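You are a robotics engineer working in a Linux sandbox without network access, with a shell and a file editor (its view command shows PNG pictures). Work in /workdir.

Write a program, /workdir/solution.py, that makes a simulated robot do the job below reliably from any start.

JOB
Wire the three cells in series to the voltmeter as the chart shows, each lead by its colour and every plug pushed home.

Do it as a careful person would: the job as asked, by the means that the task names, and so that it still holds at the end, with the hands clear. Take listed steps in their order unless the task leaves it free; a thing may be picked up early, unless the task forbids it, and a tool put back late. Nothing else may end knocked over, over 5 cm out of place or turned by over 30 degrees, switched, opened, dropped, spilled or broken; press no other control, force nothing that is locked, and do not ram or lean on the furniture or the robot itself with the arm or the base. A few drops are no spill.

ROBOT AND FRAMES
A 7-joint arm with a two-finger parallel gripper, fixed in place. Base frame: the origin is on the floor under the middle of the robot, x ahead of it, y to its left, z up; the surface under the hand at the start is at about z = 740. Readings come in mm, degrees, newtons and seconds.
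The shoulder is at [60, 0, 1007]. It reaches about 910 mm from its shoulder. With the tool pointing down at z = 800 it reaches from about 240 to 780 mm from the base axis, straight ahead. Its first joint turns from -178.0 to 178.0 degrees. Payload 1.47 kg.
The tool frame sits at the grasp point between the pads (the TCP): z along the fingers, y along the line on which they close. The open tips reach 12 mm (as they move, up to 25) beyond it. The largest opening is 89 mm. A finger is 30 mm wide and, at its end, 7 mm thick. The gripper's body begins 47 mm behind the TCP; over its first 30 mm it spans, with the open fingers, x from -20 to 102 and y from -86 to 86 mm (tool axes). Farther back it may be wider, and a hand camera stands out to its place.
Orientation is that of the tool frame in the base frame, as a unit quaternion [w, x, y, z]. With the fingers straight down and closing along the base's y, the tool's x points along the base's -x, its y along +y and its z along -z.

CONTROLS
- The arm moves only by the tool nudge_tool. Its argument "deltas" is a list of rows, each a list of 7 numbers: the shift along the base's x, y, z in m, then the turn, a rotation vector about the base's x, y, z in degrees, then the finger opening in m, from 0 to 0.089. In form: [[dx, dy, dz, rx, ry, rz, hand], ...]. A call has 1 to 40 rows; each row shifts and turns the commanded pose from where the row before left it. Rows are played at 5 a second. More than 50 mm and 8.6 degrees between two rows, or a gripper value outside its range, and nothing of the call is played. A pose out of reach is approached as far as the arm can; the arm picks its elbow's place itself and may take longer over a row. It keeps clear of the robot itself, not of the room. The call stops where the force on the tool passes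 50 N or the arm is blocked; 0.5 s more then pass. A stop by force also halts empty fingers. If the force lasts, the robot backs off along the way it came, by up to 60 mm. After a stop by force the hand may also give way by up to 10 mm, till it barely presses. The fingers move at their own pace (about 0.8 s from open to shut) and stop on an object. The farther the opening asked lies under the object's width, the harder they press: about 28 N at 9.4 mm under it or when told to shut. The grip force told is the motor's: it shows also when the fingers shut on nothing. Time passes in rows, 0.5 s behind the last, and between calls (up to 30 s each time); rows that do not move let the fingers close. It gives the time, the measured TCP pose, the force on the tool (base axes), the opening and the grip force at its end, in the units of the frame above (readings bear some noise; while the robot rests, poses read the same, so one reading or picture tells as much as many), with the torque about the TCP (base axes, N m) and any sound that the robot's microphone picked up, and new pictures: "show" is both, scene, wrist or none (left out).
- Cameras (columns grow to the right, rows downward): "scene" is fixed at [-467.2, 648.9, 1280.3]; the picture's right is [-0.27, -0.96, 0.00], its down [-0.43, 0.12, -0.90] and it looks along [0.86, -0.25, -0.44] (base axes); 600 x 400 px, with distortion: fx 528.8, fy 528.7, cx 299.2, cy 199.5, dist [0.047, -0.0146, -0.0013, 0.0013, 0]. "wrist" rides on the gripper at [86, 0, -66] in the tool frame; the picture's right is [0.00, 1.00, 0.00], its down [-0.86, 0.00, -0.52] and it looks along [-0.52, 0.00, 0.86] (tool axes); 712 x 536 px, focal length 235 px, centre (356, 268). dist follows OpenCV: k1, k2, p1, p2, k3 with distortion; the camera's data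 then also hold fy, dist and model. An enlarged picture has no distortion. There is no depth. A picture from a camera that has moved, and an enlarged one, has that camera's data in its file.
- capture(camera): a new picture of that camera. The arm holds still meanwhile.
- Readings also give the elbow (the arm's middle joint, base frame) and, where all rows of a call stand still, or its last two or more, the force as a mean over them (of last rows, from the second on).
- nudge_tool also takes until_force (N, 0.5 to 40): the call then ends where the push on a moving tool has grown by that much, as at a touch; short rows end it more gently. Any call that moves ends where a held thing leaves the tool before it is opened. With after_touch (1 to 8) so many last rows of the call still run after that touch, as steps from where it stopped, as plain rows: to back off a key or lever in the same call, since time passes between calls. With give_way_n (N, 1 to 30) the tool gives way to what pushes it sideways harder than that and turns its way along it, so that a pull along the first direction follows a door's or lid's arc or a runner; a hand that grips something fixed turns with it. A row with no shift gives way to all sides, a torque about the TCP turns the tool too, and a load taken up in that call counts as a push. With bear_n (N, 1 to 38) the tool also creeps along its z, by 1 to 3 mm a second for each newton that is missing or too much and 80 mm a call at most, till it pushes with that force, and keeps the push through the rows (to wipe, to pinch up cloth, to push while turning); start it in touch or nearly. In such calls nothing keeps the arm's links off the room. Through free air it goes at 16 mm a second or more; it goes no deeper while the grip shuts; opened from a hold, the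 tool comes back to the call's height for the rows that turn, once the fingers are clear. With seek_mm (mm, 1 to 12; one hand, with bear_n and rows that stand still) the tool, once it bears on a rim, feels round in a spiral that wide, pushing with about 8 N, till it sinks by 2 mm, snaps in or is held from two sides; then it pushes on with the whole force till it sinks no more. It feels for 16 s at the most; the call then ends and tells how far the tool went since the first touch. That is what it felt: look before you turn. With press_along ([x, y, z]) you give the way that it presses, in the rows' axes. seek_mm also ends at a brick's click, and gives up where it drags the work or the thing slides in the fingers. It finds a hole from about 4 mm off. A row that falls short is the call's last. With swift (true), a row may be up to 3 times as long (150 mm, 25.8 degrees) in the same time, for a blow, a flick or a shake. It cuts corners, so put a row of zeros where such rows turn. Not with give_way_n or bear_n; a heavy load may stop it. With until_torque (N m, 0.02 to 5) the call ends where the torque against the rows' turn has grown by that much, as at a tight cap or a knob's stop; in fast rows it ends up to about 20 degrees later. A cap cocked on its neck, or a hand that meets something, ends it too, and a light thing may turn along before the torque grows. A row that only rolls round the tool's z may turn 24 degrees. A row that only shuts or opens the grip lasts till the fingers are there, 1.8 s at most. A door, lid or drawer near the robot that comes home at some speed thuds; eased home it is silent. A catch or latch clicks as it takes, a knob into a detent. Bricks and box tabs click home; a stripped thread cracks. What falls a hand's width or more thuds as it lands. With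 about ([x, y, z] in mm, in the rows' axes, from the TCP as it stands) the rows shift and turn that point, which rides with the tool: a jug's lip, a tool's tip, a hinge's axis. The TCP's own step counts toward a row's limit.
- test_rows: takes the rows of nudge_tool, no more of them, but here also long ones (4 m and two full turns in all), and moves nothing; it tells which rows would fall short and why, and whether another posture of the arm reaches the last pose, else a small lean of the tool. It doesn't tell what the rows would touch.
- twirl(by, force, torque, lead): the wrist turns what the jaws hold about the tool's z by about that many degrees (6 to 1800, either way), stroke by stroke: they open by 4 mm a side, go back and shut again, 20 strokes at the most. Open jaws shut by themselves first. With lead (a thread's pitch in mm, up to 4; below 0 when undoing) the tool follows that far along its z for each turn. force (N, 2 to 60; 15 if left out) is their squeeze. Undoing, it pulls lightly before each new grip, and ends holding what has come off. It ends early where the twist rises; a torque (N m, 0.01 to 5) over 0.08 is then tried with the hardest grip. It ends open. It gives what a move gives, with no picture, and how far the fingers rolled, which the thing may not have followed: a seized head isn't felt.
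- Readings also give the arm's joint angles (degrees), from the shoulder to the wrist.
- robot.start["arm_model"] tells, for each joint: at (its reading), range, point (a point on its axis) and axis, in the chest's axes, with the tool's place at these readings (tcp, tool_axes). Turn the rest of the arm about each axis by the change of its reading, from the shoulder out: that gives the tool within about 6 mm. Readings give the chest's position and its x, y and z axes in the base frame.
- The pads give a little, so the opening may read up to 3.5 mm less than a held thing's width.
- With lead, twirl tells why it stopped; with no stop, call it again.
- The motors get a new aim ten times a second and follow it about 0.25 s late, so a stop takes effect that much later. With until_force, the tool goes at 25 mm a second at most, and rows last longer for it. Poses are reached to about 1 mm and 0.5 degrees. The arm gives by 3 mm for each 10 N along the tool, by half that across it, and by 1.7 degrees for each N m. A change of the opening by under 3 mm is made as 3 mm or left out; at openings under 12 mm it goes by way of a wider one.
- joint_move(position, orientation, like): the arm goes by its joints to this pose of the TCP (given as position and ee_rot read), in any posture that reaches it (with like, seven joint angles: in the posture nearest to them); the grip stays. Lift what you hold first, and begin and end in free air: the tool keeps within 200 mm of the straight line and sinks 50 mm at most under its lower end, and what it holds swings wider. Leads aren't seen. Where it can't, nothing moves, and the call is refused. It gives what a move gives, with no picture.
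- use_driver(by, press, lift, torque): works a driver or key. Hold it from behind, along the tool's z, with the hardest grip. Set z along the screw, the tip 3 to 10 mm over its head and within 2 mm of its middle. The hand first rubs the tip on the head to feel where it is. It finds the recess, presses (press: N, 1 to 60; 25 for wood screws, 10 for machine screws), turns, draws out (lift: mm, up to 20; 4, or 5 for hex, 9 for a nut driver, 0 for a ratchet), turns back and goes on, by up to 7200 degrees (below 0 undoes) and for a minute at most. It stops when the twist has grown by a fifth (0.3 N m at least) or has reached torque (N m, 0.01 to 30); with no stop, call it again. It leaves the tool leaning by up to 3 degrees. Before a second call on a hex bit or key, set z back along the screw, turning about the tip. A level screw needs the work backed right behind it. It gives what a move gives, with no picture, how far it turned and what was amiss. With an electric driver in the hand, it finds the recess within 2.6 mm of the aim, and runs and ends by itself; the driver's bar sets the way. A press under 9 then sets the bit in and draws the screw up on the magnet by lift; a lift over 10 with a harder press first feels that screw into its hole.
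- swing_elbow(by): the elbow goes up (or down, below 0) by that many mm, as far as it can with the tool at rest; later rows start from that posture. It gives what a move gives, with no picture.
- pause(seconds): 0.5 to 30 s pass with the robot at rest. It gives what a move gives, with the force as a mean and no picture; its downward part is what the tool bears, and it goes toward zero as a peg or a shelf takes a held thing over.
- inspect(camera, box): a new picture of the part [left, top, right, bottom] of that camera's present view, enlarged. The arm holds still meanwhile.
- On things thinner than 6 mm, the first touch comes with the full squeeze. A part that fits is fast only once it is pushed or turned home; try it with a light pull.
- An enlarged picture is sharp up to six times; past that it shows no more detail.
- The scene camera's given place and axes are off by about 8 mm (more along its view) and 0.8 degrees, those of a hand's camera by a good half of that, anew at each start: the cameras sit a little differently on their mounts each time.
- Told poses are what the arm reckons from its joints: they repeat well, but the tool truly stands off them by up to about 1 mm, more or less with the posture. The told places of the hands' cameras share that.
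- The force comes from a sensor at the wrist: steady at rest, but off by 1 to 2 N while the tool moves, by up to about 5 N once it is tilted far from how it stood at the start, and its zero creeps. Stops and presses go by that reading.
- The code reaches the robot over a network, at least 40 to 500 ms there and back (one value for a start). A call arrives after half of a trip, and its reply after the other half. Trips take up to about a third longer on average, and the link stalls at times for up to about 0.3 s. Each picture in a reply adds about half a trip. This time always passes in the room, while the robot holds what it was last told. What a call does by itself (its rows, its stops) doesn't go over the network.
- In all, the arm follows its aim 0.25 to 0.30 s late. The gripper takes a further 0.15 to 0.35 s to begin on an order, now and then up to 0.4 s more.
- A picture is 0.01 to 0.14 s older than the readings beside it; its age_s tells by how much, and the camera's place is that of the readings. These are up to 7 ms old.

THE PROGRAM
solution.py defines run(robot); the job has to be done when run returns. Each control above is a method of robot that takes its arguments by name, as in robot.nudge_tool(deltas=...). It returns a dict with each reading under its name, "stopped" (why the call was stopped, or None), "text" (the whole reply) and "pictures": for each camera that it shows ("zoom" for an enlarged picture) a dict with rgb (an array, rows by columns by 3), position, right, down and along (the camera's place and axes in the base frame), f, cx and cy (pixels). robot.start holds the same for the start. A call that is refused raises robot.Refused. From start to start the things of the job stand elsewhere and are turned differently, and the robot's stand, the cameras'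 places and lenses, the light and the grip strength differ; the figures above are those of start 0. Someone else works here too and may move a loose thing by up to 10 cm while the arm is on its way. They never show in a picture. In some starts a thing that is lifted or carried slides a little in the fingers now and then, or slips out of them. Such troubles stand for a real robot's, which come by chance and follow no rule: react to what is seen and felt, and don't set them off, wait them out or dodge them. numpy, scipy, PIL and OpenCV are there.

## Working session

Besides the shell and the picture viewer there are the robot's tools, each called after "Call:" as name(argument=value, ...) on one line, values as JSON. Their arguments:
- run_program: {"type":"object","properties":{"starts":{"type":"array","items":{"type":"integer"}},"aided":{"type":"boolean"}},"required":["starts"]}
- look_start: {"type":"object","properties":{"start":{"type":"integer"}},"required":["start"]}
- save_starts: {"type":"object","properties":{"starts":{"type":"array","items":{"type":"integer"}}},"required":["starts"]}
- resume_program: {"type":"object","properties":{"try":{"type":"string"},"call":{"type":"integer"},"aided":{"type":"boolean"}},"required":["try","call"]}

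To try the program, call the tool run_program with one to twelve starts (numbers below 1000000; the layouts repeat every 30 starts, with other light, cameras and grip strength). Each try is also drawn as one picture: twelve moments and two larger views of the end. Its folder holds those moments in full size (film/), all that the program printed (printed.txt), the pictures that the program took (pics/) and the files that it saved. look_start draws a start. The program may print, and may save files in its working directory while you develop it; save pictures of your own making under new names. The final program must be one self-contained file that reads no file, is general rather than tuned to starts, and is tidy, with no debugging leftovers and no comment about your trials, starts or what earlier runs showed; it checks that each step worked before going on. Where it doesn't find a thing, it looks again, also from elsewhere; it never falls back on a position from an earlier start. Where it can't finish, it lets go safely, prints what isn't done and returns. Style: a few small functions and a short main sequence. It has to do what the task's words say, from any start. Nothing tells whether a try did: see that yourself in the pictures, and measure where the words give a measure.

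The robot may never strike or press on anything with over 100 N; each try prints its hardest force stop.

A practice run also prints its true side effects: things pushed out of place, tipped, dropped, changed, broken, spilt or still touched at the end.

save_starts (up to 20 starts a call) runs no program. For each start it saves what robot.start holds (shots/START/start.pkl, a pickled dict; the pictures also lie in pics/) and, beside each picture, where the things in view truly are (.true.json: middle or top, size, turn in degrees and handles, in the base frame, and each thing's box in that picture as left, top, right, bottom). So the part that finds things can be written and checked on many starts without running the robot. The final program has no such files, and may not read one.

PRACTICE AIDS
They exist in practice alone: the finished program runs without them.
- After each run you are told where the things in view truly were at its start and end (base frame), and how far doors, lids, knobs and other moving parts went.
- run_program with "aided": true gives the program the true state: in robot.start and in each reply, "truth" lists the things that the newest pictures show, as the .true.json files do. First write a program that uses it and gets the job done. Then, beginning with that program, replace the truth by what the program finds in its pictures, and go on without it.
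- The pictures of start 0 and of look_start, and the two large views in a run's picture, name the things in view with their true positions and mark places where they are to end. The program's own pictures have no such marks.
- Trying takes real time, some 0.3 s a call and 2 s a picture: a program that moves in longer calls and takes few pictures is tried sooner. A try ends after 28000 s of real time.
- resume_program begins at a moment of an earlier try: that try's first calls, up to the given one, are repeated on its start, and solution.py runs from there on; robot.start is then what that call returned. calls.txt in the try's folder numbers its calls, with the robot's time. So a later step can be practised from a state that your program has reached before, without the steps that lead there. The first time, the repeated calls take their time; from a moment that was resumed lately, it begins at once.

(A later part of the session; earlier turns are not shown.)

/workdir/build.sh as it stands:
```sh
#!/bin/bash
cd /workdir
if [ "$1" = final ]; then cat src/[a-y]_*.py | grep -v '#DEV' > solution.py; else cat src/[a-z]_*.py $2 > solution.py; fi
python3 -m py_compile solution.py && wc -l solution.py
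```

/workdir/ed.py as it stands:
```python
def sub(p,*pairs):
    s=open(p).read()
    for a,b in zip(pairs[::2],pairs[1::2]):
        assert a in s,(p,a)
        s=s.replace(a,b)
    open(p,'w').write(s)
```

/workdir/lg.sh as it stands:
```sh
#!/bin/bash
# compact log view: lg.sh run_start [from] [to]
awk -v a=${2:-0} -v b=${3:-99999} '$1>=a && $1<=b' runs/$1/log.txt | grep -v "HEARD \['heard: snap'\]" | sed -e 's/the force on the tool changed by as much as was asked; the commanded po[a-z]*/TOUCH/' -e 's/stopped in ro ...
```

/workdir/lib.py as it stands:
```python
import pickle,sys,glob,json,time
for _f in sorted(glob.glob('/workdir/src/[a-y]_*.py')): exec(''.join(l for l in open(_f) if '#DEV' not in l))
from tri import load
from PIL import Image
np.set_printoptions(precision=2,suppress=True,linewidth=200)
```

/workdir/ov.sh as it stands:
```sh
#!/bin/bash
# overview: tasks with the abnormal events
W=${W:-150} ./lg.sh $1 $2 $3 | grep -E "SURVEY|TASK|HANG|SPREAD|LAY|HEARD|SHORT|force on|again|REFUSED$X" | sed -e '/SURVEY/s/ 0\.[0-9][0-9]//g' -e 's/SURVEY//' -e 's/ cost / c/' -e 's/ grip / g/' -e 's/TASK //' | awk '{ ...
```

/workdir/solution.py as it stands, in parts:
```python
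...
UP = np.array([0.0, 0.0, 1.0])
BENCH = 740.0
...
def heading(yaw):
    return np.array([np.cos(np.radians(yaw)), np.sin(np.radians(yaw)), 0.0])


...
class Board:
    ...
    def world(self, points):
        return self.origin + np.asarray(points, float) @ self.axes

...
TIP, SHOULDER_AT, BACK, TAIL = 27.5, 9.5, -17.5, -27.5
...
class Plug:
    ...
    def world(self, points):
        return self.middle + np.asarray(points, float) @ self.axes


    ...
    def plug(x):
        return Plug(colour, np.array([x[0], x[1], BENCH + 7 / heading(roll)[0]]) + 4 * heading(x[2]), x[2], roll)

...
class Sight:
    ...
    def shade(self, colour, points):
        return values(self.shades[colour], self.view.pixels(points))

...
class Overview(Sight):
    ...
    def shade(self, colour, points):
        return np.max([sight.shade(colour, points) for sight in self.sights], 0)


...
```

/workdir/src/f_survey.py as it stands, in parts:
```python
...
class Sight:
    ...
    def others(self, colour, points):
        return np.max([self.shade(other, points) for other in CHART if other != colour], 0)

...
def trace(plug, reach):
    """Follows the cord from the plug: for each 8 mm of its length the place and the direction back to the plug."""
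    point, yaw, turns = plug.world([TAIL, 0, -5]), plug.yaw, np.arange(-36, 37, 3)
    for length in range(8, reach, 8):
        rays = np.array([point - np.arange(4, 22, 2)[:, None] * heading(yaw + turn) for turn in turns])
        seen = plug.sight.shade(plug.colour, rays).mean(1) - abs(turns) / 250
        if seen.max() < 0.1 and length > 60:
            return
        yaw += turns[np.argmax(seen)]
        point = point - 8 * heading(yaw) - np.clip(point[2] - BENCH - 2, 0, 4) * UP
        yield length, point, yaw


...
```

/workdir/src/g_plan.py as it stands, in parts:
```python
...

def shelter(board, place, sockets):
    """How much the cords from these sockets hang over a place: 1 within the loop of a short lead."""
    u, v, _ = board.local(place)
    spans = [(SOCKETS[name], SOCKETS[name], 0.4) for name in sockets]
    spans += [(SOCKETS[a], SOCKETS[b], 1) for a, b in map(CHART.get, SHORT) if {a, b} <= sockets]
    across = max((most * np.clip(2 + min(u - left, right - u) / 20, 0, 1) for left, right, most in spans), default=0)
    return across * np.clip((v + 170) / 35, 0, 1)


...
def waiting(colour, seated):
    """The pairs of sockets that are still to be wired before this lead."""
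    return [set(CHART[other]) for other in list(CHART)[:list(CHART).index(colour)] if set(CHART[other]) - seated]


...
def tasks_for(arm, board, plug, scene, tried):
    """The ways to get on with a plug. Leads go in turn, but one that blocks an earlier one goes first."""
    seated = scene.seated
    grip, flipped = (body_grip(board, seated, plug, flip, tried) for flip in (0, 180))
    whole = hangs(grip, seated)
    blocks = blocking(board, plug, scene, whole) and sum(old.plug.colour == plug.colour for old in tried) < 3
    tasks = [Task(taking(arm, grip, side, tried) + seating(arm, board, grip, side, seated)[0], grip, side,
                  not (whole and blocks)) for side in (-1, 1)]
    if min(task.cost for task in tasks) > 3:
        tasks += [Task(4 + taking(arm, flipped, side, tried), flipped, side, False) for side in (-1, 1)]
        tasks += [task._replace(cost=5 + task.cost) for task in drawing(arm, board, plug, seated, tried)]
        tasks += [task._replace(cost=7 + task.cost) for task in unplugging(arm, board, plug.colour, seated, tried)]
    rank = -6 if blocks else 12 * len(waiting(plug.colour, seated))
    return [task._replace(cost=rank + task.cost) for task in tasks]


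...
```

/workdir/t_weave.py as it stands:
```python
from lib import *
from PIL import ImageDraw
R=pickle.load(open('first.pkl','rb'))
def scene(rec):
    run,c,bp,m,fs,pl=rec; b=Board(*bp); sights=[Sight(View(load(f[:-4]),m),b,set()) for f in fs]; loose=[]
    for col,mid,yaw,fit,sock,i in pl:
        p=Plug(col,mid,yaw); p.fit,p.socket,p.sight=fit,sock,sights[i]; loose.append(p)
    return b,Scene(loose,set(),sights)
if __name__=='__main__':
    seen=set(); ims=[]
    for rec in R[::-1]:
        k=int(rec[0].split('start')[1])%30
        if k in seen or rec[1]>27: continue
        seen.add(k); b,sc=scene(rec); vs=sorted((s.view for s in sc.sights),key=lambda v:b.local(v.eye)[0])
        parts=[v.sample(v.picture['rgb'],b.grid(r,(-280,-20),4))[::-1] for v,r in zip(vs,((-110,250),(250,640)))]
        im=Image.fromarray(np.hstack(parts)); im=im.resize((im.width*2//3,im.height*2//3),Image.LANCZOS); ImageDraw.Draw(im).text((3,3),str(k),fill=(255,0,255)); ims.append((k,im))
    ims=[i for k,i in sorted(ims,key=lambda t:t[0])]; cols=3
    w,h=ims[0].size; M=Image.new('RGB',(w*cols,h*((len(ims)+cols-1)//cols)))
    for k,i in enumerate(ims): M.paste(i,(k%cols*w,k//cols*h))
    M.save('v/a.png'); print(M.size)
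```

```bash
cd /workdir && cp -r src old/src_040 && cp solution.py old/final_040.py && cat > t_weave3.py <<'E'
from t_weave import *
def trace2(plug, reach, power, stop):
    point, yaw, turns = plug.world([TAIL, 0, -5]), plug.yaw, np.arange(-36, 37, 3)
    for length in range(8, reach, 8):
        rays = np.array([point - np.arange(4, 22, 2)[:, None] * heading(yaw + turn) for turn in turns])
        sh=plug.sight.shade(plug.colour, rays)
        seen = (sh.mean(1)**0.5 if power=='m' else (sh**power).mean(1)) - abs(turns) / 250
        if seen.max() < stop and length > 60:
            return
        yaw += turns[np.argmax(seen)]
        point = point - 8 * heading(yaw) - np.clip(point[2] - BENCH - 2, 0, 4) * UP
        yield length, point, yaw
import collections
res=collections.defaultdict(list)
for rec in R:
    b,sc=scene(rec)
    for p in sc.loose:
        mate=[q for q in sc.loose if q.colour==p.colour and q is not p]
        if not mate or p.colour=='black': continue
        for key in [(1,0.1),(0.5,0.1),('m',0.1),(1,-1),('m',-1),(0.5,-1)]:
            d=min(np.linalg.norm((q-mate[0].world([TAIL,0,0]))[:2]) for _,q,_ in trace2(p,300,*key))
            res[key].append((d<12,rec[0][9:],rec[1],p.socket))
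for k,v in res.items(): print(k,sum(x[0] for x in v),len(v),[x[1:] for x in v if not x[0]][:14] if k[1]<0 or k[0]!=1 else '')
E
time python3 t_weave3.py
```

```text
(1, 0.1) 649 926 
(0.5, 0.1) 797 926 [('44', 23, 'Cu3'), ('44', 23, 'V+'), ('49', 23, 'Zn3'), ('49', 122, 'Cu2'), ('58', 23, 'Cu2'), ('58', 23, 'Zn3'), ('61', 23, 'Cu3'), ('63', 23, 'Cu2'), ('63', 23, 'Zn3'), ('87', 23, 'Cu3'), ('87', 23, 'V+'), ('90', 23, 'Cu1'), ('90', 23, 'Zn2'), ('92', 23, 'Cu1')]
('m', 0.1) 827 926 [('49', 122, 'Cu2'), ('58', 23, 'Cu2'), ('58', 23, 'Zn3'), ('61', 23, 'Cu3'), ('63', 23, 'Cu2'), ('87', 23, 'V+'), ('100', 23, 'Zn2'), ('44', 23, 'Zn3'), ('90', 23, 'Cu1'), ('90', 23, 'Zn2'), ('92', 23, 'Cu1'), ('92', 23, 'Zn2'), ('93', 23, 'V+'), ('93', 23, 'Cu2')]
(1, -1) 777 926 [('44', 23, 'V+'), ('44', 23, 'Cu2'), ('44', 23, 'Zn3'), ('49', 122, 'Cu2'), ('58', 23, 'Cu2'), ('58', 23, 'Zn3'), ('58', 23, 'Cu1'), ('63', 23, 'Cu2'), ('63', 23, 'Zn3'), ('87', 23, 'Cu3'), ('87', 23, 'V+'), ('87', 23, 'Zn3'), ('100', 23, 'Zn2'), ('44', 23, 'V+')]
('m', -1) 852 926 [('49', 122, 'Cu2'), ('58', 23, 'Cu2'), ('58', 23, 'Zn3'), ('87', 23, 'V+'), ('100', 23, 'Zn2'), ('90', 23, 'Cu1'), ('90', 23, 'Zn2'), ('92', 23, 'Cu1'), ('92', 23, 'Zn2'), ('93', 23, 'Cu2'), ('93', 23, 'Zn3'), ('94', 23, 'V+'), ('94', 23, 'Cu1'), ('94', 23, 'Zn2')]
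(0.5, -1) 850 926 [('49', 122, 'Cu2'), ('58', 23, 'Cu2'), ('58', 23, 'Zn3'), ('87', 23, 'Cu3'), ('87', 23, 'V+'), ('90', 23, 'Cu1'), ('90', 23, 'Zn2'), ('92', 23, 'Cu1'), ('92', 23, 'Zn2'), ('93', 23, 'V+'), ('93', 23, 'Cu2'), ('93', 23, 'Zn3'), ('94', 23, 'V+'), ('94', 23, 'Cu1')]
real	1m47.980s
user	1m45.834s
sys	0m1.684s
```

```bash
cd /workdir && cat ed.py && python3 - <<'E'
from ed import sub
sub('src/f_survey.py','seen = plug.sight.shade(plug.colour, rays).mean(1) - abs(turns) / 250\n        if seen.max() < 0.1 and length > 60:','seen = np.sqrt(plug.sight.shade(plug.colour, rays).mean(1)) - abs(turns) / 250\n        if seen.max() < 0.12 and length > 60:')
sub('src/g_plan.py','''def shelter(board, place, sockets):''','''def buried(plug):
    """Whether the cord passes under the first lead that it crosses: lifted by this end, it may wind round that one."""
    way = [[point + back * heading(yaw) + aside * heading(yaw + 90) for aside in (-4, 0, 4)]
           for _, point, yaw in trace(plug, 200) for back in (6, 4, 2, 0)]
    met = plug.sight.others(plug.colour, np.array(way)) > [0.4, 0.6, 0.4]
    right, middle, left = np.where(met.any(0), met.argmax(0), np.inf)
    return middle < max(left, right)


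def shelter(board, place, sockets):''')
E
cat > t_weave4.py <<'E'
from t_weave import *
import collections
res=collections.defaultdict(list)
for rec in R:
    k=int(rec[0].split('start')[1])%30
    if rec[1]>112: continue
    b,sc=scene(rec)
    res[k].append((f'{rec[0][9:]}:{rec[1]}',[p.socket for p in sc.loose if p.colour!='black' and buried(p) and (rec[1]<30 or p.colour=='blue')]))
for k in sorted(res): print(k,' | '.join(a+' '+','.join(l) for a,l in res[k]))
E
time python3 t_weave4.py
```

```text
def sub(p,*pairs):
    s=open(p).read()
    for a,b in zip(pairs[::2],pairs[1::2]):
        assert a in s,(p,a)
        s=s.replace(a,b)
    open(p,'w').write(s)
0 90:23  | 180:23  | 300:23 
1 61:23 V+ | 91:23 Cu3,V+ | 181:23 Cu3,V+ | 301:23 V+
2 92:23  | 182:23  | 302:23 
3 63:23 V+ | 93:23  | 183:23  | 213:23 Cu3,V+ | 303:23 Cu3
4 94:23 Cu3 | 184:23 V+ | 304:23 V+
5 95:23  | 185:23  | 305:23  | 335:23 
6 66:23 Cu3,V+ | 96:23 Cu3 | 186:23 Cu3,V+,Cu2 | 306:23 V+
7 97:23  | 187:23  | 307:23 
8 98:23  | 188:23  | 308:23 
9 99:23 Cu3,V+ | 189:23 Cu3,V+ | 309:23 Cu3,V+
10 100:23 Zn2 | 190:23 Zn2 | 310:23 
11 101:23  | 191:23 Cu3 | 311:23 
12 102:23 Cu3 | 192:23  | 312:23 Cu3
13 103:22  | 193:23  | 313:22 
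14 44:23  | 44:23  | 104:23  | 134:23  | 194:23  | 224:23  | 314:23 Cu3
15 105:23  | 195:23  | 315:23 
16 106:23  | 196:23  | 316:23 
17 107:23  | 197:23  | 317:23 
18 78:23  | 108:23  | 198:23  | 318:23 
19 49:23 Cu2 | 49:43 Zn3 | 49:70 Cu2,Zn3 | 49:95 Cu2,Zn3 | 109:23 Cu2,Zn3 | 109:43 Cu2,Zn3 | 109:70 Cu2,Zn3 | 109:95 Cu2,Zn3 | 109:23 Cu2,Zn3,Zn2 | 109:43 Cu2,Zn3 | 109:79 Cu2,Zn3 | 109:104 Cu2,Zn3 | 139:23 Cu2,Zn3 | 139:43 Cu2,Zn3 | 139:69 Cu2,Zn3 | 139:94 Cu2,Zn3 | 169:23  | 169:52 Cu2,Zn3 | 169:87 Cu2,Zn3 | 199:23 Cu2,Zn3 | 199:43 Cu2,Zn3 | 199:79 Cu2,Zn3 | 199:104 Cu2,Zn3 | 229:23 Cu2,Zn3 | 229:43 Cu2,Zn3 | 229:69 Cu2,Zn3 | 229:94 Cu2,Zn3 | 259:23 Cu2,Zn3 | 259:43 Cu2,Zn3 | 259:70 Cu2,Zn3 | 259:95 Cu2,Zn3 | 289:23 Cu2,Zn3,Zn2 | 289:43 Cu2,Zn3 | 289:70 Cu2,Zn3 | 289:95 Cu2,Zn3 | 319:23 Cu2,Zn3,Zn2 | 319:43 Cu2,Zn3 | 319:69 Cu2,Zn3 | 319:94 Cu2,Zn3 | 349:23 Cu2,Zn3,Zn2 | 349:43 Cu2,Zn3 | 349:70 Cu2,Zn3 | 349:95 Cu2,Zn3
20 110:23  | 200:23  | 230:23  | 320:23 
21 111:23  | 201:23  | 321:23 
22 112:23  | 202:23 Cu3
23 113:22  | 203:23 
24 54:23  | 114:23 Zn3 | 204:23 
25 85:23 V+,Cu2 | 115:23 V+,Cu2 | 205:23 V+
26 56:23 Cu2,Zn3 | 116:23 Cu2,Zn3 | 146:23 Cu2,Zn3 | 206:23 Cu2,Zn3
27 87:23 Cu3 | 117:23 Cu3 | 207:23 Cu3,Cu1,Zn2
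28 58:23  | 118:23  | 208:23 
29 59:23  | 119:23  | 119:42  | 119:69  | 119:94  | 209:23 
real	1m6.711s
user	1m6.188s
sys	0m1.244s
```

```bash
cd /workdir && cat > t_weave5.py <<'E'
from t_weave import *
for rec in R:
    if (rec[0][9:],rec[1]) not in [('349',95),('229',94),('309',23),('206',23)]: continue
    k=int(rec[0].split('start')[1])%30; b,sc=scene(rec)
    for p in sc.loose:
        if p.colour!={19:'blue',9:'red',26:'blue'}[k]: continue
        way=np.array([[point + back * heading(yaw) + aside * heading(yaw + 90) for aside in range(-6,7,2)] for _, point, yaw in trace(p, 230) for back in (6, 4, 2, 0)])
        o=p.sight.others(p.colour,way); s=p.sight.shade(p.colour,way)
        f=lambda r:''.join(' .23456789#'[int(x*10)] for x in r)
        print(rec[0][9:],p.socket)
        for r in o.T: print('   |'+f(r)[10:])
        print('own|'+f(s[:,2:5].max(1))[10:])
E
python3 t_weave5.py
```

```text
229 Cu2
   |                                        .223332..                                                     
   |                                    .3346789#986642..                                                 
   |                                   .237986677777777889998765323333.  .                                
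   |                                      .     ...    .7#9####97568973224422..                           
   |                                                      3578888899#93 .3232.                            
   |                             22                         .233458###5                                   
   |                            375                                .25963                                 
own|6655555544433454444332332233346754455666556666566654.      .34543. .       ..   .........2223333334434
229 Zn3
   |                                   47973                                  87.                         
   |                                     5###63.                             33.                          
   |                               .2.2. 49##98764432.                                                    
   |                             ..336422379877999987765.     ..  .  .                                    
   |                                  .. .2343379####9987655445667899832.                                 
   |                                         .  365544333357899#9865432.                                  
   |                                                      .2355542.                                       
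own|443444333333322........  ....       . .34543.      .35666666666567655445675323222233334444333344444555
206 Cu2
   |                                            37889#####998999877654445467667889996..                   
   |                                     .  ..48#9###99#679633444355533343465455469993.                   
   |                                     23768##99998542 .        .....34225422.  3722                    
   |                                      59##8542 3.                   .                                 
   |                                    259#765.                                                          
   |                                 . 3#972                                                              
   |                                .239#6                                              37                
own|7776766756655544444445444334455566667763 2457763344666777887888776666655555566679988986555555555565666
206 Zn3
   |                  .56                                             89##32.                             
   |                                                               ..79763                                
   |                                                             .67##6                                   
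   |                                ..  2.                  23.3359##94                                   
   |                       4254  .2345324323232 .   .  . 35688999##754.                                   
   |                       599974565665344345554555447978#99###9#84.                                      
   |                       3899#8887887555456889999989######98862                                         
own|66666666555555555667988#976665555556666666887788787665443367754. 3875666665543334444433345455655666776
309 Cu3
   |                                                               ...2589999987553.                      
   |                                                             .2566789#######99633                     
   |                                                            278998532.223346723                       
   |                                                             38##8.                                   
   |                                                           ..4#875.                                   
   |                                                        .598652                                       
   |                                                        48#75.                          354           
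own|77777777655666545566666655555555555444434444454545443434434687.  .688999765556899998788998877877677767
309 V+
   |               36982                      258983                                                      
   |                 2.                     236754                                                        
   |                                      289#92                                                          
   |                               ..     6###82      .22       ...2  .                                   
   |                         3458666643346889972.  . .. .      . . .                               .      
   |                        .357####999764322                                                        ..   
   |                            .446654.                                                                  
own|888886667766766667998679999988777889863.  4763333422.32323222.2.23222333333444566555656688789989999999
349 Cu2
   |                                        .225876432                                                    
   |                                    .22357799#998755432222.                                           
   |                                   2326976788877887689899##82                                         
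   |                                      .  .22. ..232.389####93                                         
   |                                                     57889##8752                                      
   |                             3.                            .2479#852                                  
   |                            .783                              38####85                                
own|777777777777776445445555455667999877988#98777889977752    37898555444333344433454455445444555666677677
349 Zn3
   |                                   47####82                             2586.                         
   |                                     .4699753.                           . .                          
   |                                         2469###9982                                                  
   |                                            7#####962.232.......                                      
   |                                            5##98999767877888866794.2.                                
   |                                               ...2345688999998643222                                 
   |                                                      .34467632.                                      
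own|7778777766665554444445544433344434434445567886.   .467779877787999998879999776655555544545667777777777
```

```bash
cd /workdir && python3 - <<'E'
import re
s=open('src/g_plan.py').read()
a=s.index('def buried'); b=s.index('def shelter')
s=s[:a]+'''def buried(plug):
    """Whether the cord passes under the first lead that it meets: lifted by this end, it may wind round that one."""
    way = np.array([[point + back * heading(yaw) + aside * heading(yaw + 90) for aside in range(-8, 9, 2)]
                    for _, point, yaw in trace(plug, 200) for back in (6, 4, 2, 0)])
    met = plug.sight.others(plug.colour, way) > 0.55
    under = met[:, 4] & (plug.sight.shade(plug.colour, way[:, 3:6]).max(1) < 0.25)
    return under[np.argmax(met.any(1)):][:18].any()


'''+s[b:]
open('src/g_plan.py','w').write(s)
E
time python3 t_weave4.py
```

```text
0 90:23  | 180:23  | 300:23 
1 61:23 V+ | 91:23 Cu3,V+ | 181:23 Cu3,V+ | 301:23 V+
2 92:23 Zn3 | 182:23 Zn3 | 302:23 Zn3
3 63:23 V+ | 93:23  | 183:23  | 213:23 V+ | 303:23 
4 94:23 Cu3 | 184:23 V+ | 304:23 V+
5 95:23  | 185:23  | 305:23  | 335:23 
6 66:23 Cu3 | 96:23 Cu3 | 186:23 Cu3 | 306:23 Cu3
7 97:23 Cu3,V+ | 187:23  | 307:23 
8 98:23  | 188:23 V+ | 308:23 Cu2,Zn3
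9 99:23 Cu3 | 189:23 Cu3 | 309:23 Cu3
10 100:23 Zn2 | 190:23  | 310:23 
11 101:23 Cu3,V+ | 191:23 Cu3,V+ | 311:23 Cu3,V+
12 102:23 Cu3,V+ | 192:23 Cu3,V+ | 312:23 Cu3,V+
13 103:22  | 193:23  | 313:22 
14 44:23 Cu3,V+ | 44:23 Cu3,V+ | 104:23 Cu3,V+ | 134:23 Cu3,V+ | 194:23 Cu3,V+ | 224:23 Cu3,V+ | 314:23 Cu3,V+
15 105:23  | 195:23  | 315:23 
16 106:23  | 196:23  | 316:23 
17 107:23 V+ | 197:23  | 317:23 V+
18 78:23  | 108:23  | 198:23  | 318:23 
19 49:23 Zn3,Cu1,Zn2 | 49:43 Zn3 | 49:70 Zn3 | 49:95 Zn3 | 109:23 Zn3,Cu1,Zn2 | 109:43 Zn3 | 109:70 Zn3 | 109:95 Zn3 | 109:23 Zn3,Cu1,Zn2 | 109:43 Zn3 | 109:79 Zn3 | 109:104 Zn3 | 139:23 Zn3,Zn2 | 139:43 Zn3 | 139:69 Zn3 | 139:94 Zn3 | 169:23 Zn2 | 169:52 Cu2,Zn3 | 169:87 Cu2 | 199:23 Zn3,Zn2 | 199:43 Zn3 | 199:79 Zn3 | 199:104 Zn3 | 229:23 Zn3,Cu1,Zn2 | 229:43 Zn3 | 229:69 Zn3 | 229:94 Zn3 | 259:23 Zn3 | 259:43 Zn3 | 259:70 Zn3 | 259:95 Zn3 | 289:23 Zn3,Zn2 | 289:43 Zn3 | 289:70 Zn3 | 289:95 Zn3 | 319:23 Zn3,Cu1,Zn2 | 319:43 Zn3 | 319:69 Zn3 | 319:94 Zn3 | 349:23 Zn3,Cu1,Zn2 | 349:43 Zn3 | 349:70 Zn3 | 349:95 Zn3
20 110:23  | 200:23  | 230:23  | 320:23 
21 111:23  | 201:23  | 321:23 
22 112:23  | 202:23 
23 113:22  | 203:23 Cu3,V+
24 54:23  | 114:23 Cu2,Zn3 | 204:23 
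25 85:23 V+ | 115:23 Cu2 | 205:23 
26 56:23 Cu2 | 116:23 Cu2 | 146:23 Cu2 | 206:23 Cu2
27 87:23 Cu3 | 117:23 Cu3 | 207:23 Cu3,Cu1,Zn2
28 58:23 Cu3,V+ | 118:23 Cu3,V+ | 208:23 Cu3,V+
29 59:23  | 119:23  | 119:42  | 119:69  | 119:94  | 209:23 
real	1m9.120s
user	1m8.643s
sys	0m1.088s
```

```bash
cd /workdir && python3 - <<'E'
from ed import sub
sub('src/g_plan.py','''    rank = -6 if blocks else 12 * len(waiting(plug.colour, seated))
''','''    rank = (-6 if blocks else 12 * len(waiting(plug.colour, seated))) + 1.5 * (whole and buried(plug))
''')
E
./build.sh dev
```

```text
1330 solution.py
```

Call:
run_program(starts=[379,409,339,326,336,327,334,332,331,347,325,333], aided=false)

```text
start 379: the program ran to its end; ended at 665 s after 257 calls; force stops 0; side effects: none; picture: runs/041_start379/film.png
truly, at the start (base frame, mm): yellow test lead middle [462.0, 235.0, 743.0]; yellow banana plug middle [489.0, 332.0, 747.0], turned -52.0 degrees; yellow banana plug middle [563.0, 237.0, 747.0], turned -52.0 degrees; blue test lead middle [251.0, 369.0, 744.0]; blue banana plug middle [265.0, 469.0, 747.0], turned -42.0 degrees; blue banana plug middle [349.0, 386.0, 747.0], turned -42.0 degrees; red test lead middle [354.0, 262.0, 743.0]; red banana plug middle [402.0, 344.0, 747.0], turned -71.0 degrees; red banana plug middle [457.0, 237.0, 747.0], turned -70.0 degrees; black test lead middle [380.0, 216.0, 743.0]; black banana plug middle [245.0, 543.0, 747.0], turned -43.0 degrees; black banana plug middle [714.0, 78.0, 747.0], turned -46.0 degrees
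truly, at the end (base frame, mm): yellow test lead middle [356.0, 413.0, 763.0]; yellow banana plug middle [380.0, 497.0, 786.0], turned -45.0 degrees; yellow banana plug middle [441.0, 437.0, 786.0], turned -45.0 degrees; blue test lead middle [454.0, 314.0, 763.0]; blue banana plug middle [479.0, 398.0, 786.0], turned -45.0 degrees; blue banana plug middle [540.0, 338.0, 786.0], turned -45.0 degrees; red test lead middle [560.0, 208.0, 765.0]; red banana plug middle [578.0, 299.0, 786.0], turned -45.0 degrees; red banana plug middle [649.0, 228.0, 786.0], turned -45.0 degrees; black test lead middle [409.0, 280.0, 751.0]; black banana plug middle [342.0, 536.0, 786.0], turned -45.0 degrees; black banana plug middle [688.0, 190.0, 786.0], turned -45.0 degrees; wiring chart middle [730.0, 500.0, 873.0], turned -39.0 degrees
rounds 9 0.1 -0.3 0.0 0.2 0.2 0.1 -0.2 -0.1
All eight plugs are home.

start 409: the program ran to its end; ended at 698 s after 258 calls; force stops 0; side effects: none; picture: runs/041_start409/film.png
truly, at the start (base frame, mm): yellow test lead middle [462.0, 235.0, 743.0]; yellow banana plug middle [489.0, 332.0, 747.0], turned -52.0 degrees; yellow banana plug middle [563.0, 237.0, 747.0], turned -52.0 degrees; blue test lead middle [251.0, 369.0, 744.0]; blue banana plug middle [265.0, 469.0, 747.0], turned -42.0 degrees; blue banana plug middle [349.0, 386.0, 747.0], turned -42.0 degrees; red test lead middle [354.0, 262.0, 743.0]; red banana plug middle [402.0, 344.0, 747.0], turned -71.0 degrees; red banana plug middle [457.0, 237.0, 747.0], turned -70.0 degrees; black test lead middle [380.0, 216.0, 743.0]; black banana plug middle [245.0, 543.0, 747.0], turned -43.0 degrees; black banana plug middle [714.0, 78.0, 747.0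], turned -46.0 degrees
truly, at the end (base frame, mm): yellow test lead middle [352.0, 414.0, 765.0]; yellow banana plug middle [441.0, 437.0, 786.0], turned -13.0 degrees; blue test lead middle [454.0, 314.0, 763.0]; blue banana plug middle [479.0, 398.0, 786.0], turned -45.0 degrees; blue banana plug middle [540.0, 338.0, 786.0], turned -45.0 degrees; red test lead middle [558.0, 211.0, 764.0]; red banana plug middle [578.0, 299.0, 786.0], turned -45.0 degrees; red banana plug middle [650.0, 228.0, 786.0], turned -45.0 degrees; black test lead middle [410.0, 279.0, 751.0]; black banana plug middle [688.0, 190.0, 786.0], turned -45.0 degrees; wiring chart middle [730.0, 500.0, 873.0], turned -39.0 degrees
rounds 9 0.2 -0.2 -0.0 0.0 0.2 -0.0 0.0 -0.1
All eight plugs are home.

start 339: the program ran to its end; ended at 777 s after 287 calls; force stops 0; side effects: none; picture: runs/041_start339/film.png
truly, at the start (base frame, mm): yellow test lead middle [421.0, 189.0, 743.0]; yellow banana plug middle [486.0, 266.0, 747.0], turned -77.0 degrees; yellow banana plug middle [513.0, 149.0, 747.0], turned -77.0 degrees; blue test lead middle [151.0, 532.0, 743.0]; blue banana plug middle [185.0, 635.0, 747.0], turned -60.0 degrees; blue banana plug middle [244.0, 531.0, 747.0], turned -60.0 degrees; red test lead middle [268.0, 294.0, 744.0]; red banana plug middle [324.0, 379.0, 747.0], turned -70.0 degrees; red banana plug middle [364.0, 266.0, 747.0], turned -70.0 degrees; black test lead middle [280.0, 265.0, 743.0]; black banana plug middle [119.0, 583.0, 747.0], turned -41.0 degrees; black banana plug middle [620.0, 153.0, 747.0], turned -41.0 degrees
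truly, at the end (base frame, mm): yellow test lead middle [252.0, 448.0, 762.0]; yellow banana plug middle [274.0, 533.0, 786.0], turned -45.0 degrees; yellow banana plug middle [335.0, 472.0, 786.0], turned -45.0 degrees; blue test lead middle [359.0, 339.0, 764.0]; blue banana plug middle [373.0, 434.0, 786.0], turned -45.0 degrees; blue banana plug middle [434.0, 373.0, 786.0], turned -45.0 degrees; red test lead middle [454.0, 244.0, 764.0]; red banana plug middle [472.0, 335.0, 786.0], turned -45.0 degrees; red banana plug middle [543.0, 263.0, 786.0], turned -45.0 degrees; black test lead middle [328.0, 302.0, 751.0]; black banana plug middle [236.0, 571.0, 786.0], turned -45.0 degrees; black banana plug middle [582.0, 225.0, 786.0], turned -45.0 degrees; wiring chart middle [614.0, 566.0, 873.0], turned -46.0 degrees
rounds 10 0.0 0.0 0.0 0.0 0.0 0.0 -0.5 -0.5
All eight plugs are home.

start 326: the program ran to its end; ended at 674 s after 261 calls; force stops 0; side effects: none; picture: runs/041_start326/film.png
truly, at the start (base frame, mm): yellow test lead middle [488.0, 167.0, 743.0]; yellow banana plug middle [501.0, 267.0, 747.0], turned -45.0 degrees; yellow banana plug middle [587.0, 182.0, 747.0], turned -45.0 degrees; blue test lead middle [130.0, 442.0, 744.0]; blue banana plug middle [180.0, 532.0, 747.0], turned -62.0 degrees; blue banana plug middle [224.0, 425.0, 747.0], turned -61.0 degrees; red test lead middle [283.0, 356.0, 743.0]; red banana plug middle [338.0, 440.0, 747.0], turned -70.0 degrees; red banana plug middle [380.0, 327.0, 747.0], turned -70.0 degrees; black test lead middle [238.0, 282.0, 743.0]; black banana plug middle [150.0, 626.0, 747.0], turned -52.0 degrees; black banana plug middle [543.0, 96.0, 747.0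], turned -53.0 degrees; wiring chart middle [551.0, 589.0, 873.0], turned -43.0 degrees
truly, at the end (base frame, mm): yellow test lead middle [251.0, 447.0, 763.0]; yellow banana plug middle [274.0, 533.0, 786.0], turned -45.0 degrees; yellow banana plug middle [335.0, 472.0, 786.0], turned -45.0 degrees; blue test lead middle [349.0, 348.0, 764.0]; blue banana plug middle [373.0, 434.0, 786.0], turned -45.0 degrees; blue banana plug middle [434.0, 373.0, 786.0], turned -45.0 degrees; red test lead middle [454.0, 244.0, 765.0]; red banana plug middle [472.0, 335.0, 786.0], turned -45.0 degrees; red banana plug middle [543.0, 263.0, 786.0], turned -45.0 degrees; black test lead middle [305.0, 287.0, 751.0]; black banana plug middle [236.0, 571.0, 786.0], turned -45.0 degrees; black banana plug middle [582.0, 225.0, 786.0], turned -45.0 degrees
rounds 9 0.1 -0.1 -0.0 0.0 0.1 0.1 -0.0 -0.3
All eight plugs are home.

start 336: the program ran to its end; ended at 718 s after 273 calls; force stops 0; side effects: none; picture: runs/041_start336/film.png
truly, at the start (base frame, mm): yellow test lead middle [591.0, 80.0, 744.0]; yellow banana plug middle [557.0, 174.0, 747.0], turned -19.0 degrees; yellow banana plug middle [673.0, 140.0, 747.0], turned -17.0 degrees; blue test lead middle [244.0, 369.0, 746.0]; blue banana plug middle [262.0, 467.0, 747.0], turned -48.0 degrees; blue banana plug middle [346.0, 381.0, 747.0], turned -48.0 degrees; red test lead middle [349.0, 350.0, 743.0]; red banana plug middle [413.0, 427.0, 747.0], turned -76.0 degrees; red banana plug middle [442.0, 310.0, 747.0], turned -76.0 degrees; black test lead middle [417.0, 256.0, 742.0]; black banana plug middle [231.0, 559.0, 747.0], turned -36.0 degrees; black banana plug middle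 [760.0, 164.0, 747.0], turned -37.0 degrees
truly, at the end (base frame, mm): yellow test lead middle [356.0, 414.0, 762.0]; yellow banana plug middle [380.0, 497.0, 786.0], turned -45.0 degrees; yellow banana plug middle [441.0, 437.0, 786.0], turned -45.0 degrees; blue test lead middle [455.0, 312.0, 765.0]; blue banana plug middle [479.0, 398.0, 786.0], turned -45.0 degrees; blue banana plug middle [540.0, 338.0, 786.0], turned -45.0 degrees; red test lead middle [560.0, 209.0, 763.0]; red banana plug middle [578.0, 299.0, 786.0], turned -45.0 degrees; red banana plug middle [649.0, 228.0, 786.0], turned -45.0 degrees; black test lead middle [403.0, 265.0, 751.0]; black banana plug middle [342.0, 536.0, 786.0], turned -45.0 degrees; black banana plug middle [688.0, 190.0, 786.0], turned -45.0 degrees
rounds 10 0.1 0.0 -0.0 -0.1 0.4 0.2 -0.1 -0.0
All eight plugs are home.

start 327: the program ran to its end; ended at 980 s after 381 calls; force stops 1, the hardest at 50 N; side effects: none; picture: runs/041_start327/film.png
truly, at the start (base frame, mm): yellow test lead middle [437.0, 153.0, 743.0]; yellow banana plug middle [470.0, 248.0, 747.0], turned -56.0 degrees; yellow banana plug middle [538.0, 149.0, 747.0], turned -56.0 degrees; blue test lead middle [122.0, 422.0, 743.0]; blue banana plug middle [169.0, 511.0, 747.0], turned -64.0 degrees; blue banana plug middle [221.0, 403.0, 747.0], turned -64.0 degrees; red test lead middle [233.0, 336.0, 743.0]; red banana plug middle [303.0, 409.0, 747.0], turned -80.0 degrees; red banana plug middle [323.0, 290.0, 747.0], turned -80.0 degrees; black test lead middle [278.0, 432.0, 743.0]; black banana plug middle [152.0, 752.0, 747.0], turned -54.0 degrees; black banana plug middle [536.0, 215.0, 747.0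], turned -54.0 degrees
truly, at the end (base frame, mm): yellow test lead middle [251.0, 448.0, 762.0]; yellow banana plug middle [274.0, 533.0, 786.0], turned -45.0 degrees; yellow banana plug middle [335.0, 472.0, 786.0], turned -45.0 degrees; blue test lead middle [344.0, 354.0, 762.0]; blue banana plug middle [373.0, 434.0, 786.0], turned -45.0 degrees; blue banana plug middle [434.0, 373.0, 786.0], turned -45.0 degrees; red test lead middle [454.0, 244.0, 764.0]; red banana plug middle [472.0, 335.0, 786.0], turned -45.0 degrees; red banana plug middle [543.0, 263.0, 786.0], turned -45.0 degrees; black test lead middle [305.0, 361.0, 752.0]; black banana plug middle [236.0, 571.0, 786.0], turned -45.0 degrees; black banana plug middle [581.0, 225.0, 786.0], turned -45.0 degrees
rounds 11 0.2 -0.1 0.0 0.0 -0.1 -0.1 0.2 0.0
All eight plugs are home.

start 334: the program ran to its end; ended at 668 s after 257 calls; force stops 0; side effects: none; picture: runs/041_start334/film.png
truly, at the start (base frame, mm): yellow test lead middle [454.0, 168.0, 743.0]; yellow banana plug middle [465.0, 268.0, 747.0], turned -43.0 degrees; yellow banana plug middle [553.0, 186.0, 747.0], turned -43.0 degrees; blue test lead middle [313.0, 347.0, 743.0]; blue banana plug middle [328.0, 446.0, 747.0], turned -45.0 degrees; blue banana plug middle [413.0, 361.0, 747.0], turned -46.0 degrees; red test lead middle [448.0, 339.0, 743.0]; red banana plug middle [456.0, 432.0, 747.0], turned -37.0 degrees; red banana plug middle [552.0, 360.0, 747.0], turned -37.0 degrees; black test lead middle [471.0, 227.0, 742.0]; black banana plug middle [274.0, 523.0, 747.0], turned -31.0 degrees; black banana plug middle [822.0, 154.0, 747.0], turned -34.0 degrees
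truly, at the end (base frame, mm): yellow test lead middle [355.0, 485.0, 762.0]; yellow banana plug middle [380.0, 568.0, 786.0], turned -45.0 degrees; yellow banana plug middle [441.0, 507.0, 786.0], turned -45.0 degrees; blue test lead middle [455.0, 383.0, 764.0]; blue banana plug middle [479.0, 469.0, 786.0], turned -45.0 degrees; blue banana plug middle [540.0, 408.0, 786.0], turned -45.0 degrees; red test lead middle [555.0, 286.0, 763.0]; red banana plug middle [578.0, 370.0, 786.0], turned -45.0 degrees; red banana plug middle [649.0, 299.0, 786.0], turned -45.0 degrees; black test lead middle [436.0, 298.0, 751.0]; black banana plug middle [342.0, 606.0, 786.0], turned -45.0 degrees; black banana plug middle [688.0, 260.0, 786.0], turned -45.0 degrees; wiring chart middle [703.0, 600.0, 873.0], turned -47.0 degrees
rounds 9 0.0 -0.4 0.2 -0.0 -0.1 -0.1 0.0 0.0
All eight plugs are home.

start 332: the program ran to its end; ended at 724 s after 281 calls; force stops 0; side effects: none; picture: runs/041_start332/film.png
truly, at the start (base frame, mm): yellow test lead middle [505.0, 128.0, 744.0]; yellow banana plug middle [495.0, 228.0, 747.0], turned -31.0 degrees; yellow banana plug middle [598.0, 167.0, 747.0], turned -31.0 degrees; blue test lead middle [413.0, 354.0, 744.0]; blue banana plug middle [401.0, 452.0, 747.0], turned -32.0 degrees; blue banana plug middle [510.0, 393.0, 747.0], turned -33.0 degrees; red test lead middle [438.0, 297.0, 746.0]; red banana plug middle [418.0, 395.0, 748.0], turned -25.0 degrees; red banana plug middle [527.0, 345.0, 747.0], turned -26.0 degrees; black test lead middle [440.0, 290.0, 742.0]; black banana plug middle [353.0, 636.0, 747.0], turned -54.0 degrees; black banana plug middle [745.0, 106.0, 747.0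], turned -53.0 degrees
truly, at the end (base frame, mm): yellow test lead middle [393.0, 447.0, 763.0]; yellow banana plug middle [415.0, 533.0, 786.0], turned -45.0 degrees; yellow banana plug middle [476.0, 472.0, 786.0], turned -45.0 degrees; blue test lead middle [489.0, 348.0, 766.0]; blue banana plug middle [514.0, 434.0, 786.0], turned -45.0 degrees; blue banana plug middle [575.0, 373.0, 786.0], turned -45.0 degrees; red test lead middle [594.0, 247.0, 763.0]; red banana plug middle [613.0, 335.0, 786.0], turned -45.0 degrees; red banana plug middle [685.0, 263.0, 786.0], turned -45.0 degrees; black test lead middle [431.0, 275.0, 750.0]; black banana plug middle [377.0, 571.0, 786.0], turned -45.0 degrees; black banana plug middle [723.0, 225.0, 786.0], turned -45.0 degrees; wiring chart middle [723.0, 553.0, 873.0], turned -40.0 degrees
rounds 10 0.0 -0.2 0.0 0.0 0.0 0.0 -0.5 -0.5
All eight plugs are home.

start 331: the program ran to its end; ended at 682 s after 257 calls; force stops 0; side effects: none; picture: runs/041_start331/film.png
truly, at the start (base frame, mm): yellow test lead middle [453.0, 289.0, 744.0]; yellow banana plug middle [472.0, 388.0, 747.0], turned -46.0 degrees; yellow banana plug middle [552.0, 301.0, 747.0], turned -47.0 degrees; blue test lead middle [228.0, 487.0, 743.0]; blue banana plug middle [273.0, 575.0, 747.0], turned -65.0 degrees; blue banana plug middle [328.0, 470.0, 747.0], turned -64.0 degrees; red test lead middle [485.0, 274.0, 743.0]; red banana plug middle [503.0, 373.0, 747.0], turned -47.0 degrees; red banana plug middle [585.0, 286.0, 747.0], turned -46.0 degrees; black test lead middle [398.0, 297.0, 742.0]; black banana plug middle [253.0, 615.0, 747.0], turned -44.0 degrees; black banana plug middle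 [730.0, 161.0, 747.0], turned -46.0 degrees
truly, at the end (base frame, mm): yellow test lead middle [355.0, 484.0, 763.0]; yellow banana plug middle [380.0, 568.0, 786.0], turned -45.0 degrees; yellow banana plug middle [441.0, 507.0, 786.0], turned -45.0 degrees; blue test lead middle [453.0, 386.0, 763.0]; blue banana plug middle [479.0, 469.0, 786.0], turned -45.0 degrees; blue banana plug middle [540.0, 408.0, 786.0], turned -45.0 degrees; red test lead middle [559.0, 278.0, 766.0]; red banana plug middle [578.0, 370.0, 786.0], turned -45.0 degrees; red banana plug middle [649.0, 299.0, 786.0], turned -45.0 degrees; black test lead middle [398.0, 307.0, 751.0]; black banana plug middle [688.0, 261.0, 786.0], turned -45.0 degrees; wiring chart middle [719.0, 570.0, 873.0], turned -42.0 degrees
rounds 9 0.0 0.0 0.2 0.5 0.2 0.2 0.0 -0.2
All eight plugs are home.

start 347: the program ran to its end; ended at 688 s after 259 calls; force stops 0; side effects: none; picture: runs/041_start347/film.png
truly, at the start (base frame, mm): yellow test lead middle [380.0, 239.0, 743.0]; yellow banana plug middle [360.0, 340.0, 747.0], turned -23.0 degrees; yellow banana plug middle [466.0, 285.0, 747.0], turned -21.0 degrees; blue test lead middle [183.0, 399.0, 746.0]; blue banana plug middle [204.0, 498.0, 747.0], turned -48.0 degrees; blue banana plug middle [283.0, 408.0, 747.0], turned -47.0 degrees; red test lead middle [310.0, 405.0, 743.0]; red banana plug middle [277.0, 500.0, 747.0], turned -18.0 degrees; red banana plug middle [392.0, 463.0, 747.0], turned -18.0 degrees; black test lead middle [291.0, 291.0, 742.0]; black banana plug middle [166.0, 628.0, 747.0], turned -46.0 degrees; black banana plug middle [619.0, 148.0, 747.0], turned -47.0 degrees
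truly, at the end (base frame, mm): yellow test lead middle [287.0, 483.0, 762.0]; yellow banana plug middle [309.0, 568.0, 786.0], turned -45.0 degrees; yellow banana plug middle [370.0, 507.0, 786.0], turned -45.0 degrees; blue test lead middle [383.0, 384.0, 765.0]; blue banana plug middle [408.0, 469.0, 786.0], turned -45.0 degrees; blue banana plug middle [469.0, 408.0, 786.0], turned -45.0 degrees; red test lead middle [488.0, 282.0, 764.0]; red banana plug middle [507.0, 370.0, 786.0], turned -45.0 degrees; red banana plug middle [579.0, 299.0, 786.0], turned -45.0 degrees; black test lead middle [308.0, 303.0, 750.0]; black banana plug middle [271.0, 606.0, 786.0], turned -45.0 degrees; black banana plug middle [617.0, 261.0, 786.0], turned -45.0 degrees; wiring chart middle [635.0, 581.0, 873.0], turned -49.0 degrees
rounds 9 0.0 -0.2 0.0 0.3 0.0 0.1 0.1 -0.0
All eight plugs are home.

start 325: the program ran to its end; ended at 833 s after 280 calls; force stops 0; side effects: none; picture: runs/041_start325/film.png
truly, at the start (base frame, mm): yellow test lead middle [493.0, 154.0, 743.0]; yellow banana plug middle [457.0, 248.0, 747.0], turned -16.0 degrees; yellow banana plug middle [573.0, 216.0, 747.0], turned -16.0 degrees; blue test lead middle [272.0, 481.0, 743.0]; blue banana plug middle [304.0, 576.0, 747.0], turned -56.0 degrees; blue banana plug middle [372.0, 477.0, 747.0], turned -56.0 degrees; red test lead middle [502.0, 287.0, 743.0]; red banana plug middle [486.0, 386.0, 747.0], turned -27.0 degrees; red banana plug middle [593.0, 331.0, 747.0], turned -27.0 degrees; black test lead middle [418.0, 443.0, 744.0]; black banana plug middle [250.0, 712.0, 747.0], turned -50.0 degrees; black banana plug middle [677.0, 208.0, 747.0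], turned -50.0 degrees
truly, at the end (base frame, mm): yellow test lead middle [355.0, 484.0, 763.0]; yellow banana plug middle [380.0, 568.0, 786.0], turned -45.0 degrees; yellow banana plug middle [441.0, 507.0, 786.0], turned -45.0 degrees; blue test lead middle [454.0, 386.0, 762.0]; blue banana plug middle [479.0, 469.0, 786.0], turned -45.0 degrees; blue banana plug middle [540.0, 408.0, 786.0], turned -45.0 degrees; red test lead middle [558.0, 281.0, 764.0]; red banana plug middle [578.0, 370.0, 786.0], turned -45.0 degrees; red banana plug middle [649.0, 299.0, 786.0], turned -45.0 degrees; black test lead middle [424.0, 430.0, 752.0]; black banana plug middle [342.0, 606.0, 786.0], turned -45.0 degrees; black banana plug middle [688.0, 260.0, 786.0], turned -45.0 degrees
rounds 10 0.0 0.0 0.0 0.0 0.0 0.0 -0.2 -0.2
All eight plugs are home.

start 333: the program ran to its end; ended at 1006 s after 394 calls; force stops 0; side effects: none; picture: runs/041_start333/film.png
truly, at the start (base frame, mm): yellow test lead middle [524.0, 95.0, 743.0]; yellow banana plug middle [488.0, 189.0, 747.0], turned -16.0 degrees; yellow banana plug middle [604.0, 157.0, 747.0], turned -16.0 degrees; blue test lead middle [286.0, 275.0, 744.0]; blue banana plug middle [286.0, 375.0, 747.0], turned -37.0 degrees; blue banana plug middle [382.0, 303.0, 747.0], turned -37.0 degrees; red test lead middle [369.0, 282.0, 743.0]; red banana plug middle [424.0, 367.0, 747.0], turned -69.0 degrees; red banana plug middle [466.0, 254.0, 747.0], turned -70.0 degrees; black test lead middle [433.0, 328.0, 742.0]; black banana plug middle [244.0, 631.0, 747.0], turned -36.0 degrees; black banana plug middle [778.0, 243.0, 747.0], turned -36.0 degrees
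truly, at the end (base frame, mm): yellow test lead middle [322.0, 447.0, 763.0]; yellow banana plug middle [345.0, 533.0, 786.0], turned -45.0 degrees; yellow banana plug middle [405.0, 472.0, 786.0], turned -45.0 degrees; blue test lead middle [424.0, 347.0, 762.0]; blue banana plug middle [444.0, 434.0, 786.0], turned -46.0 degrees; blue banana plug middle [505.0, 373.0, 786.0], turned -45.0 degrees; red test lead middle [519.0, 249.0, 764.0]; red banana plug middle [543.0, 335.0, 786.0], turned -45.0 degrees; red banana plug middle [614.0, 263.0, 786.0], turned -36.0 degrees; black test lead middle [410.0, 314.0, 751.0]; black banana plug middle [306.0, 571.0, 786.0], turned -45.0 degrees; black banana plug middle [652.0, 225.0, 786.0], turned -45.0 degrees
rounds 16 0.0 -0.2 0.0 0.0 0.0 -0.2 -0.2 -0.2
All eight plugs are home.
```

```bash
cd /workdir; ./ov.sh 041_start327; grep -n -i "50 N\|passe\|blocked" runs/041_start327/log.txt | cut -c1-260; echo; ./ov.sh 041_start333 | cut -c1-140
```

```text
26  2 9 bla(-186,59,-9) bla(465,-49,-10) blu(-5,-101,-20) blu(108,-140,-21) red(162,-77,-36) red(260,-147,-37) 0.6
26  black [465. -49.] side 1 -> COM seat c-5.90 g0.04
66  move row 10: the force on the tool passed its limit at 50 N (the readings are from a left [16.8 17. -0.8] F [-0.4, -1.1, 0.7] J [26 22 -4 120
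74  2 8 bla(-186,59,-7) blu(-5,-101,-20) blu(108,-141,-20) red(162,-77,-36) red(260,-147,-37) yel(394,-73,-9) 0.7
74  yellow [394. -73.] side 1 -> Cu1 lay c-5.63 g0.28
81  SPREAD 665 1
84  LAY [575. -107. 30.5] 0.00
94  2 8 bla(-186,59,-7) blu(-5,-101,-19) blu(108,-140,-20) red(162,-77,-35) red(260,-147,-37) yel(577,-92,-0) 0.6
94  red [260. -147.] side -1 -> V+ seat c1.24 g0.13
102  SPREAD 334 1
122  2 6 bla(-186,59,-7) blu(-5,-101,-19) blu(108,-141,-20) red(328,-93,13) yel(577,-92,-0) yel(670,-87,14)
122  red [328. -93.] side 1 -> Cu3 seat c1.22 g0.85
147  2 5 bla(-186,59,-8) blu(-5,-101,-20) blu(108,-140,-20) yel(577,-91,-1) yel(670,-87,13)
147  blue [-5. -101.] side -1 -> Cu2 seat c0.39 g0.19
154  SPREAD 280 -1
171  LAY [160. -107. 30.5] 0.00
181  2 6 bla(-186,59,-7) blu(162,-101,1) blu(288,-92,-3) yel(577,-92,-0) yel(670,-87,14)
181  blue [162. -101.] side -1 -> Cu2 seat c0.50 g0.00
189  SPREAD 280 -1
208  2 5 bla(-186,59,-7) blu(283,-103,3) yel(577,-92,-1) yel(670,-87,13)
208  blue [283. -103.] side 1 -> Zn3 seat c1.63 g0.78
250  LAY [260. -157. 30.5] 17.88
260  2 6 bla(-186,59,-7) blu(261,-144,-6) yel(577,-92,-1) yel(670,-87,14)
260  blue [261. -144.] side 1 -> Zn3 seat c2.72 g0.11
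287  2 3 bla(-187,59,-8) yel(577,-92,-1) yel(670,-87,14)
287  yellow [670. -87.] side 1 -> Zn2 seat c0.10 g0.00
294  SPREAD 54 -1
315  2 2 bla(-186,59,-6) yel(54,-77,-7)
315  yellow [54. -77.] side -1 -> Cu1 seat c0.24 g0.09
350  2 1 bla(-186,59,-7)
350  black [-186. 59.] side -1 -> Zn1 seat c0.10 g0.04
38: 66   109s   move  stopped in row 10: the force on the tool passed its limit at 50 N (the readings are from a left [16.8 17.  -0.8] F [-0.4, -1.1, 0.7] J [ 26  22  -4 120  15  26 145] o 13.90 

26  2 10 bla(-85,-11,9) bla(566,92,7) blu(125,-165,8) blu(244,-147,8) red(228,-71,-24) red(336,-122,-25) yel(
26  yellow [503. -92.] side 1 -> Zn2 lay c-5.54 g0.30
34  SPREAD 555 1
36  LAY [645. -107. 30.5] 0.00
46  2 10 bla(-85,-11,7) bla(566,92,6) blu(125,-165,9) blu(244,-147,8) red(228,-71,-24) red(336,-122,-25) yel
46  red [228. -71.] side -1 -> Cu3 seat c0.32 g0.20
53  SPREAD 435 1
73  2 8 bla(-85,-11,8) bla(566,92,8) blu(125,-164,13) blu(237,-138,12) red(444,-84,12) yel(548,-89,-13) yel(
73  red [444. -84.] side 1 -> V+ seat c1.16 g1.05
84  LAY [420. -157. 30.5] 0.00
94  2 8 bla(-84,-11,8) bla(565,92,9) blu(125,-164,12) blu(237,-138,12) red(422,-144,-25) yel(548,-88,-13) ye
94  red [422. -144.] side 1 -> V+ seat c0.66 g0.55
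105  LAY [380. -157. 30.5] 0.00
115  2 8 bla(-85,-11,9) bla(566,93,8) blu(125,-164,13) blu(237,-138,12) red(385,-139,-16) yel(548,-88,-13) ye
115  red [385. -139.] side 1 -> V+ seat c0.56 g0.48
140  2 7 bla(-85,-11,9) bla(566,92,7) blu(125,-164,13) blu(237,-138,13) yel(548,-89,-13) yel(645,-91,2)
140  blue [237. -138.] side 1 -> Zn3 seat c0.63 g0.26
148  SPREAD 194 1
167  2 5 bla(-85,-11,8) bla(566,92,7) blu(180,-99,7) yel(548,-89,-13) yel(645,-91,2)
167  blue [180. -99.] side -1 -> Cu2 seat c1.00 g0.68
187  LAY [160. -157. 30.5] -5.71
197  2 5 bla(-85,-11,8) bla(566,92,7) blu(160,-138,25) yel(548,-89,-13) yel(645,-91,2)
197  blue [160. -138.] side 1 -> Cu2 seat c1.25 g0.56
212  2 5 bla(-85,-11,8) bla(566,92,7) blu(158,-137,28) yel(548,-88,-13) yel(645,-91,2)
212  blue [158. -137.] side 1 -> Cu2 seat c4.07 g0.87
227  2 5 bla(-84,-11,8) bla(566,92,7) blu(158,-135,28) yel(548,-88,-13) yel(645,-91,2)
227  blue [158. -135.] cord side 1 -> Cu2 lay c5.17 g0.16
233  LAY [260. -140. 29.] 48.99
243  2 6 bla(-85,-11,9) bla(566,92,7) blu(212,-114,26) yel(549,-88,-13) yel(646,-91,2)
243  blue [212. -114.] side 1 -> Cu2 seat c1.39 g0.69
269  2 4 bla(-85,-11,8) bla(566,93,7) yel(548,-88,-13) yel(645,-91,2)
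269  yellow [645. -91.] side 1 -> Zn2 seat c0.16 g0.05
276  SPREAD 54 -1
297  2 3 bla(-85,-11,8) bla(566,93,7) yel(36,-86,5)
297  yellow [36. -86.] side -1 -> Cu1 seat c0.20 g0.15
322  2 2 bla(-85,-11,8) bla(566,92,7)
322  black [-85. -11.] side -1 -> Zn1 seat c2.75 g2.71
347  2 1 bla(565,93,9)
347  black [565. 93.] cord side 1 -> COM lay c5.69 g0.69
353  LAY [500. -190. 29.] -11.70
363  2 1 bla(520,-61,4)
363  black [520. -61.] side 1 -> COM seat c0.08 g0.00
```

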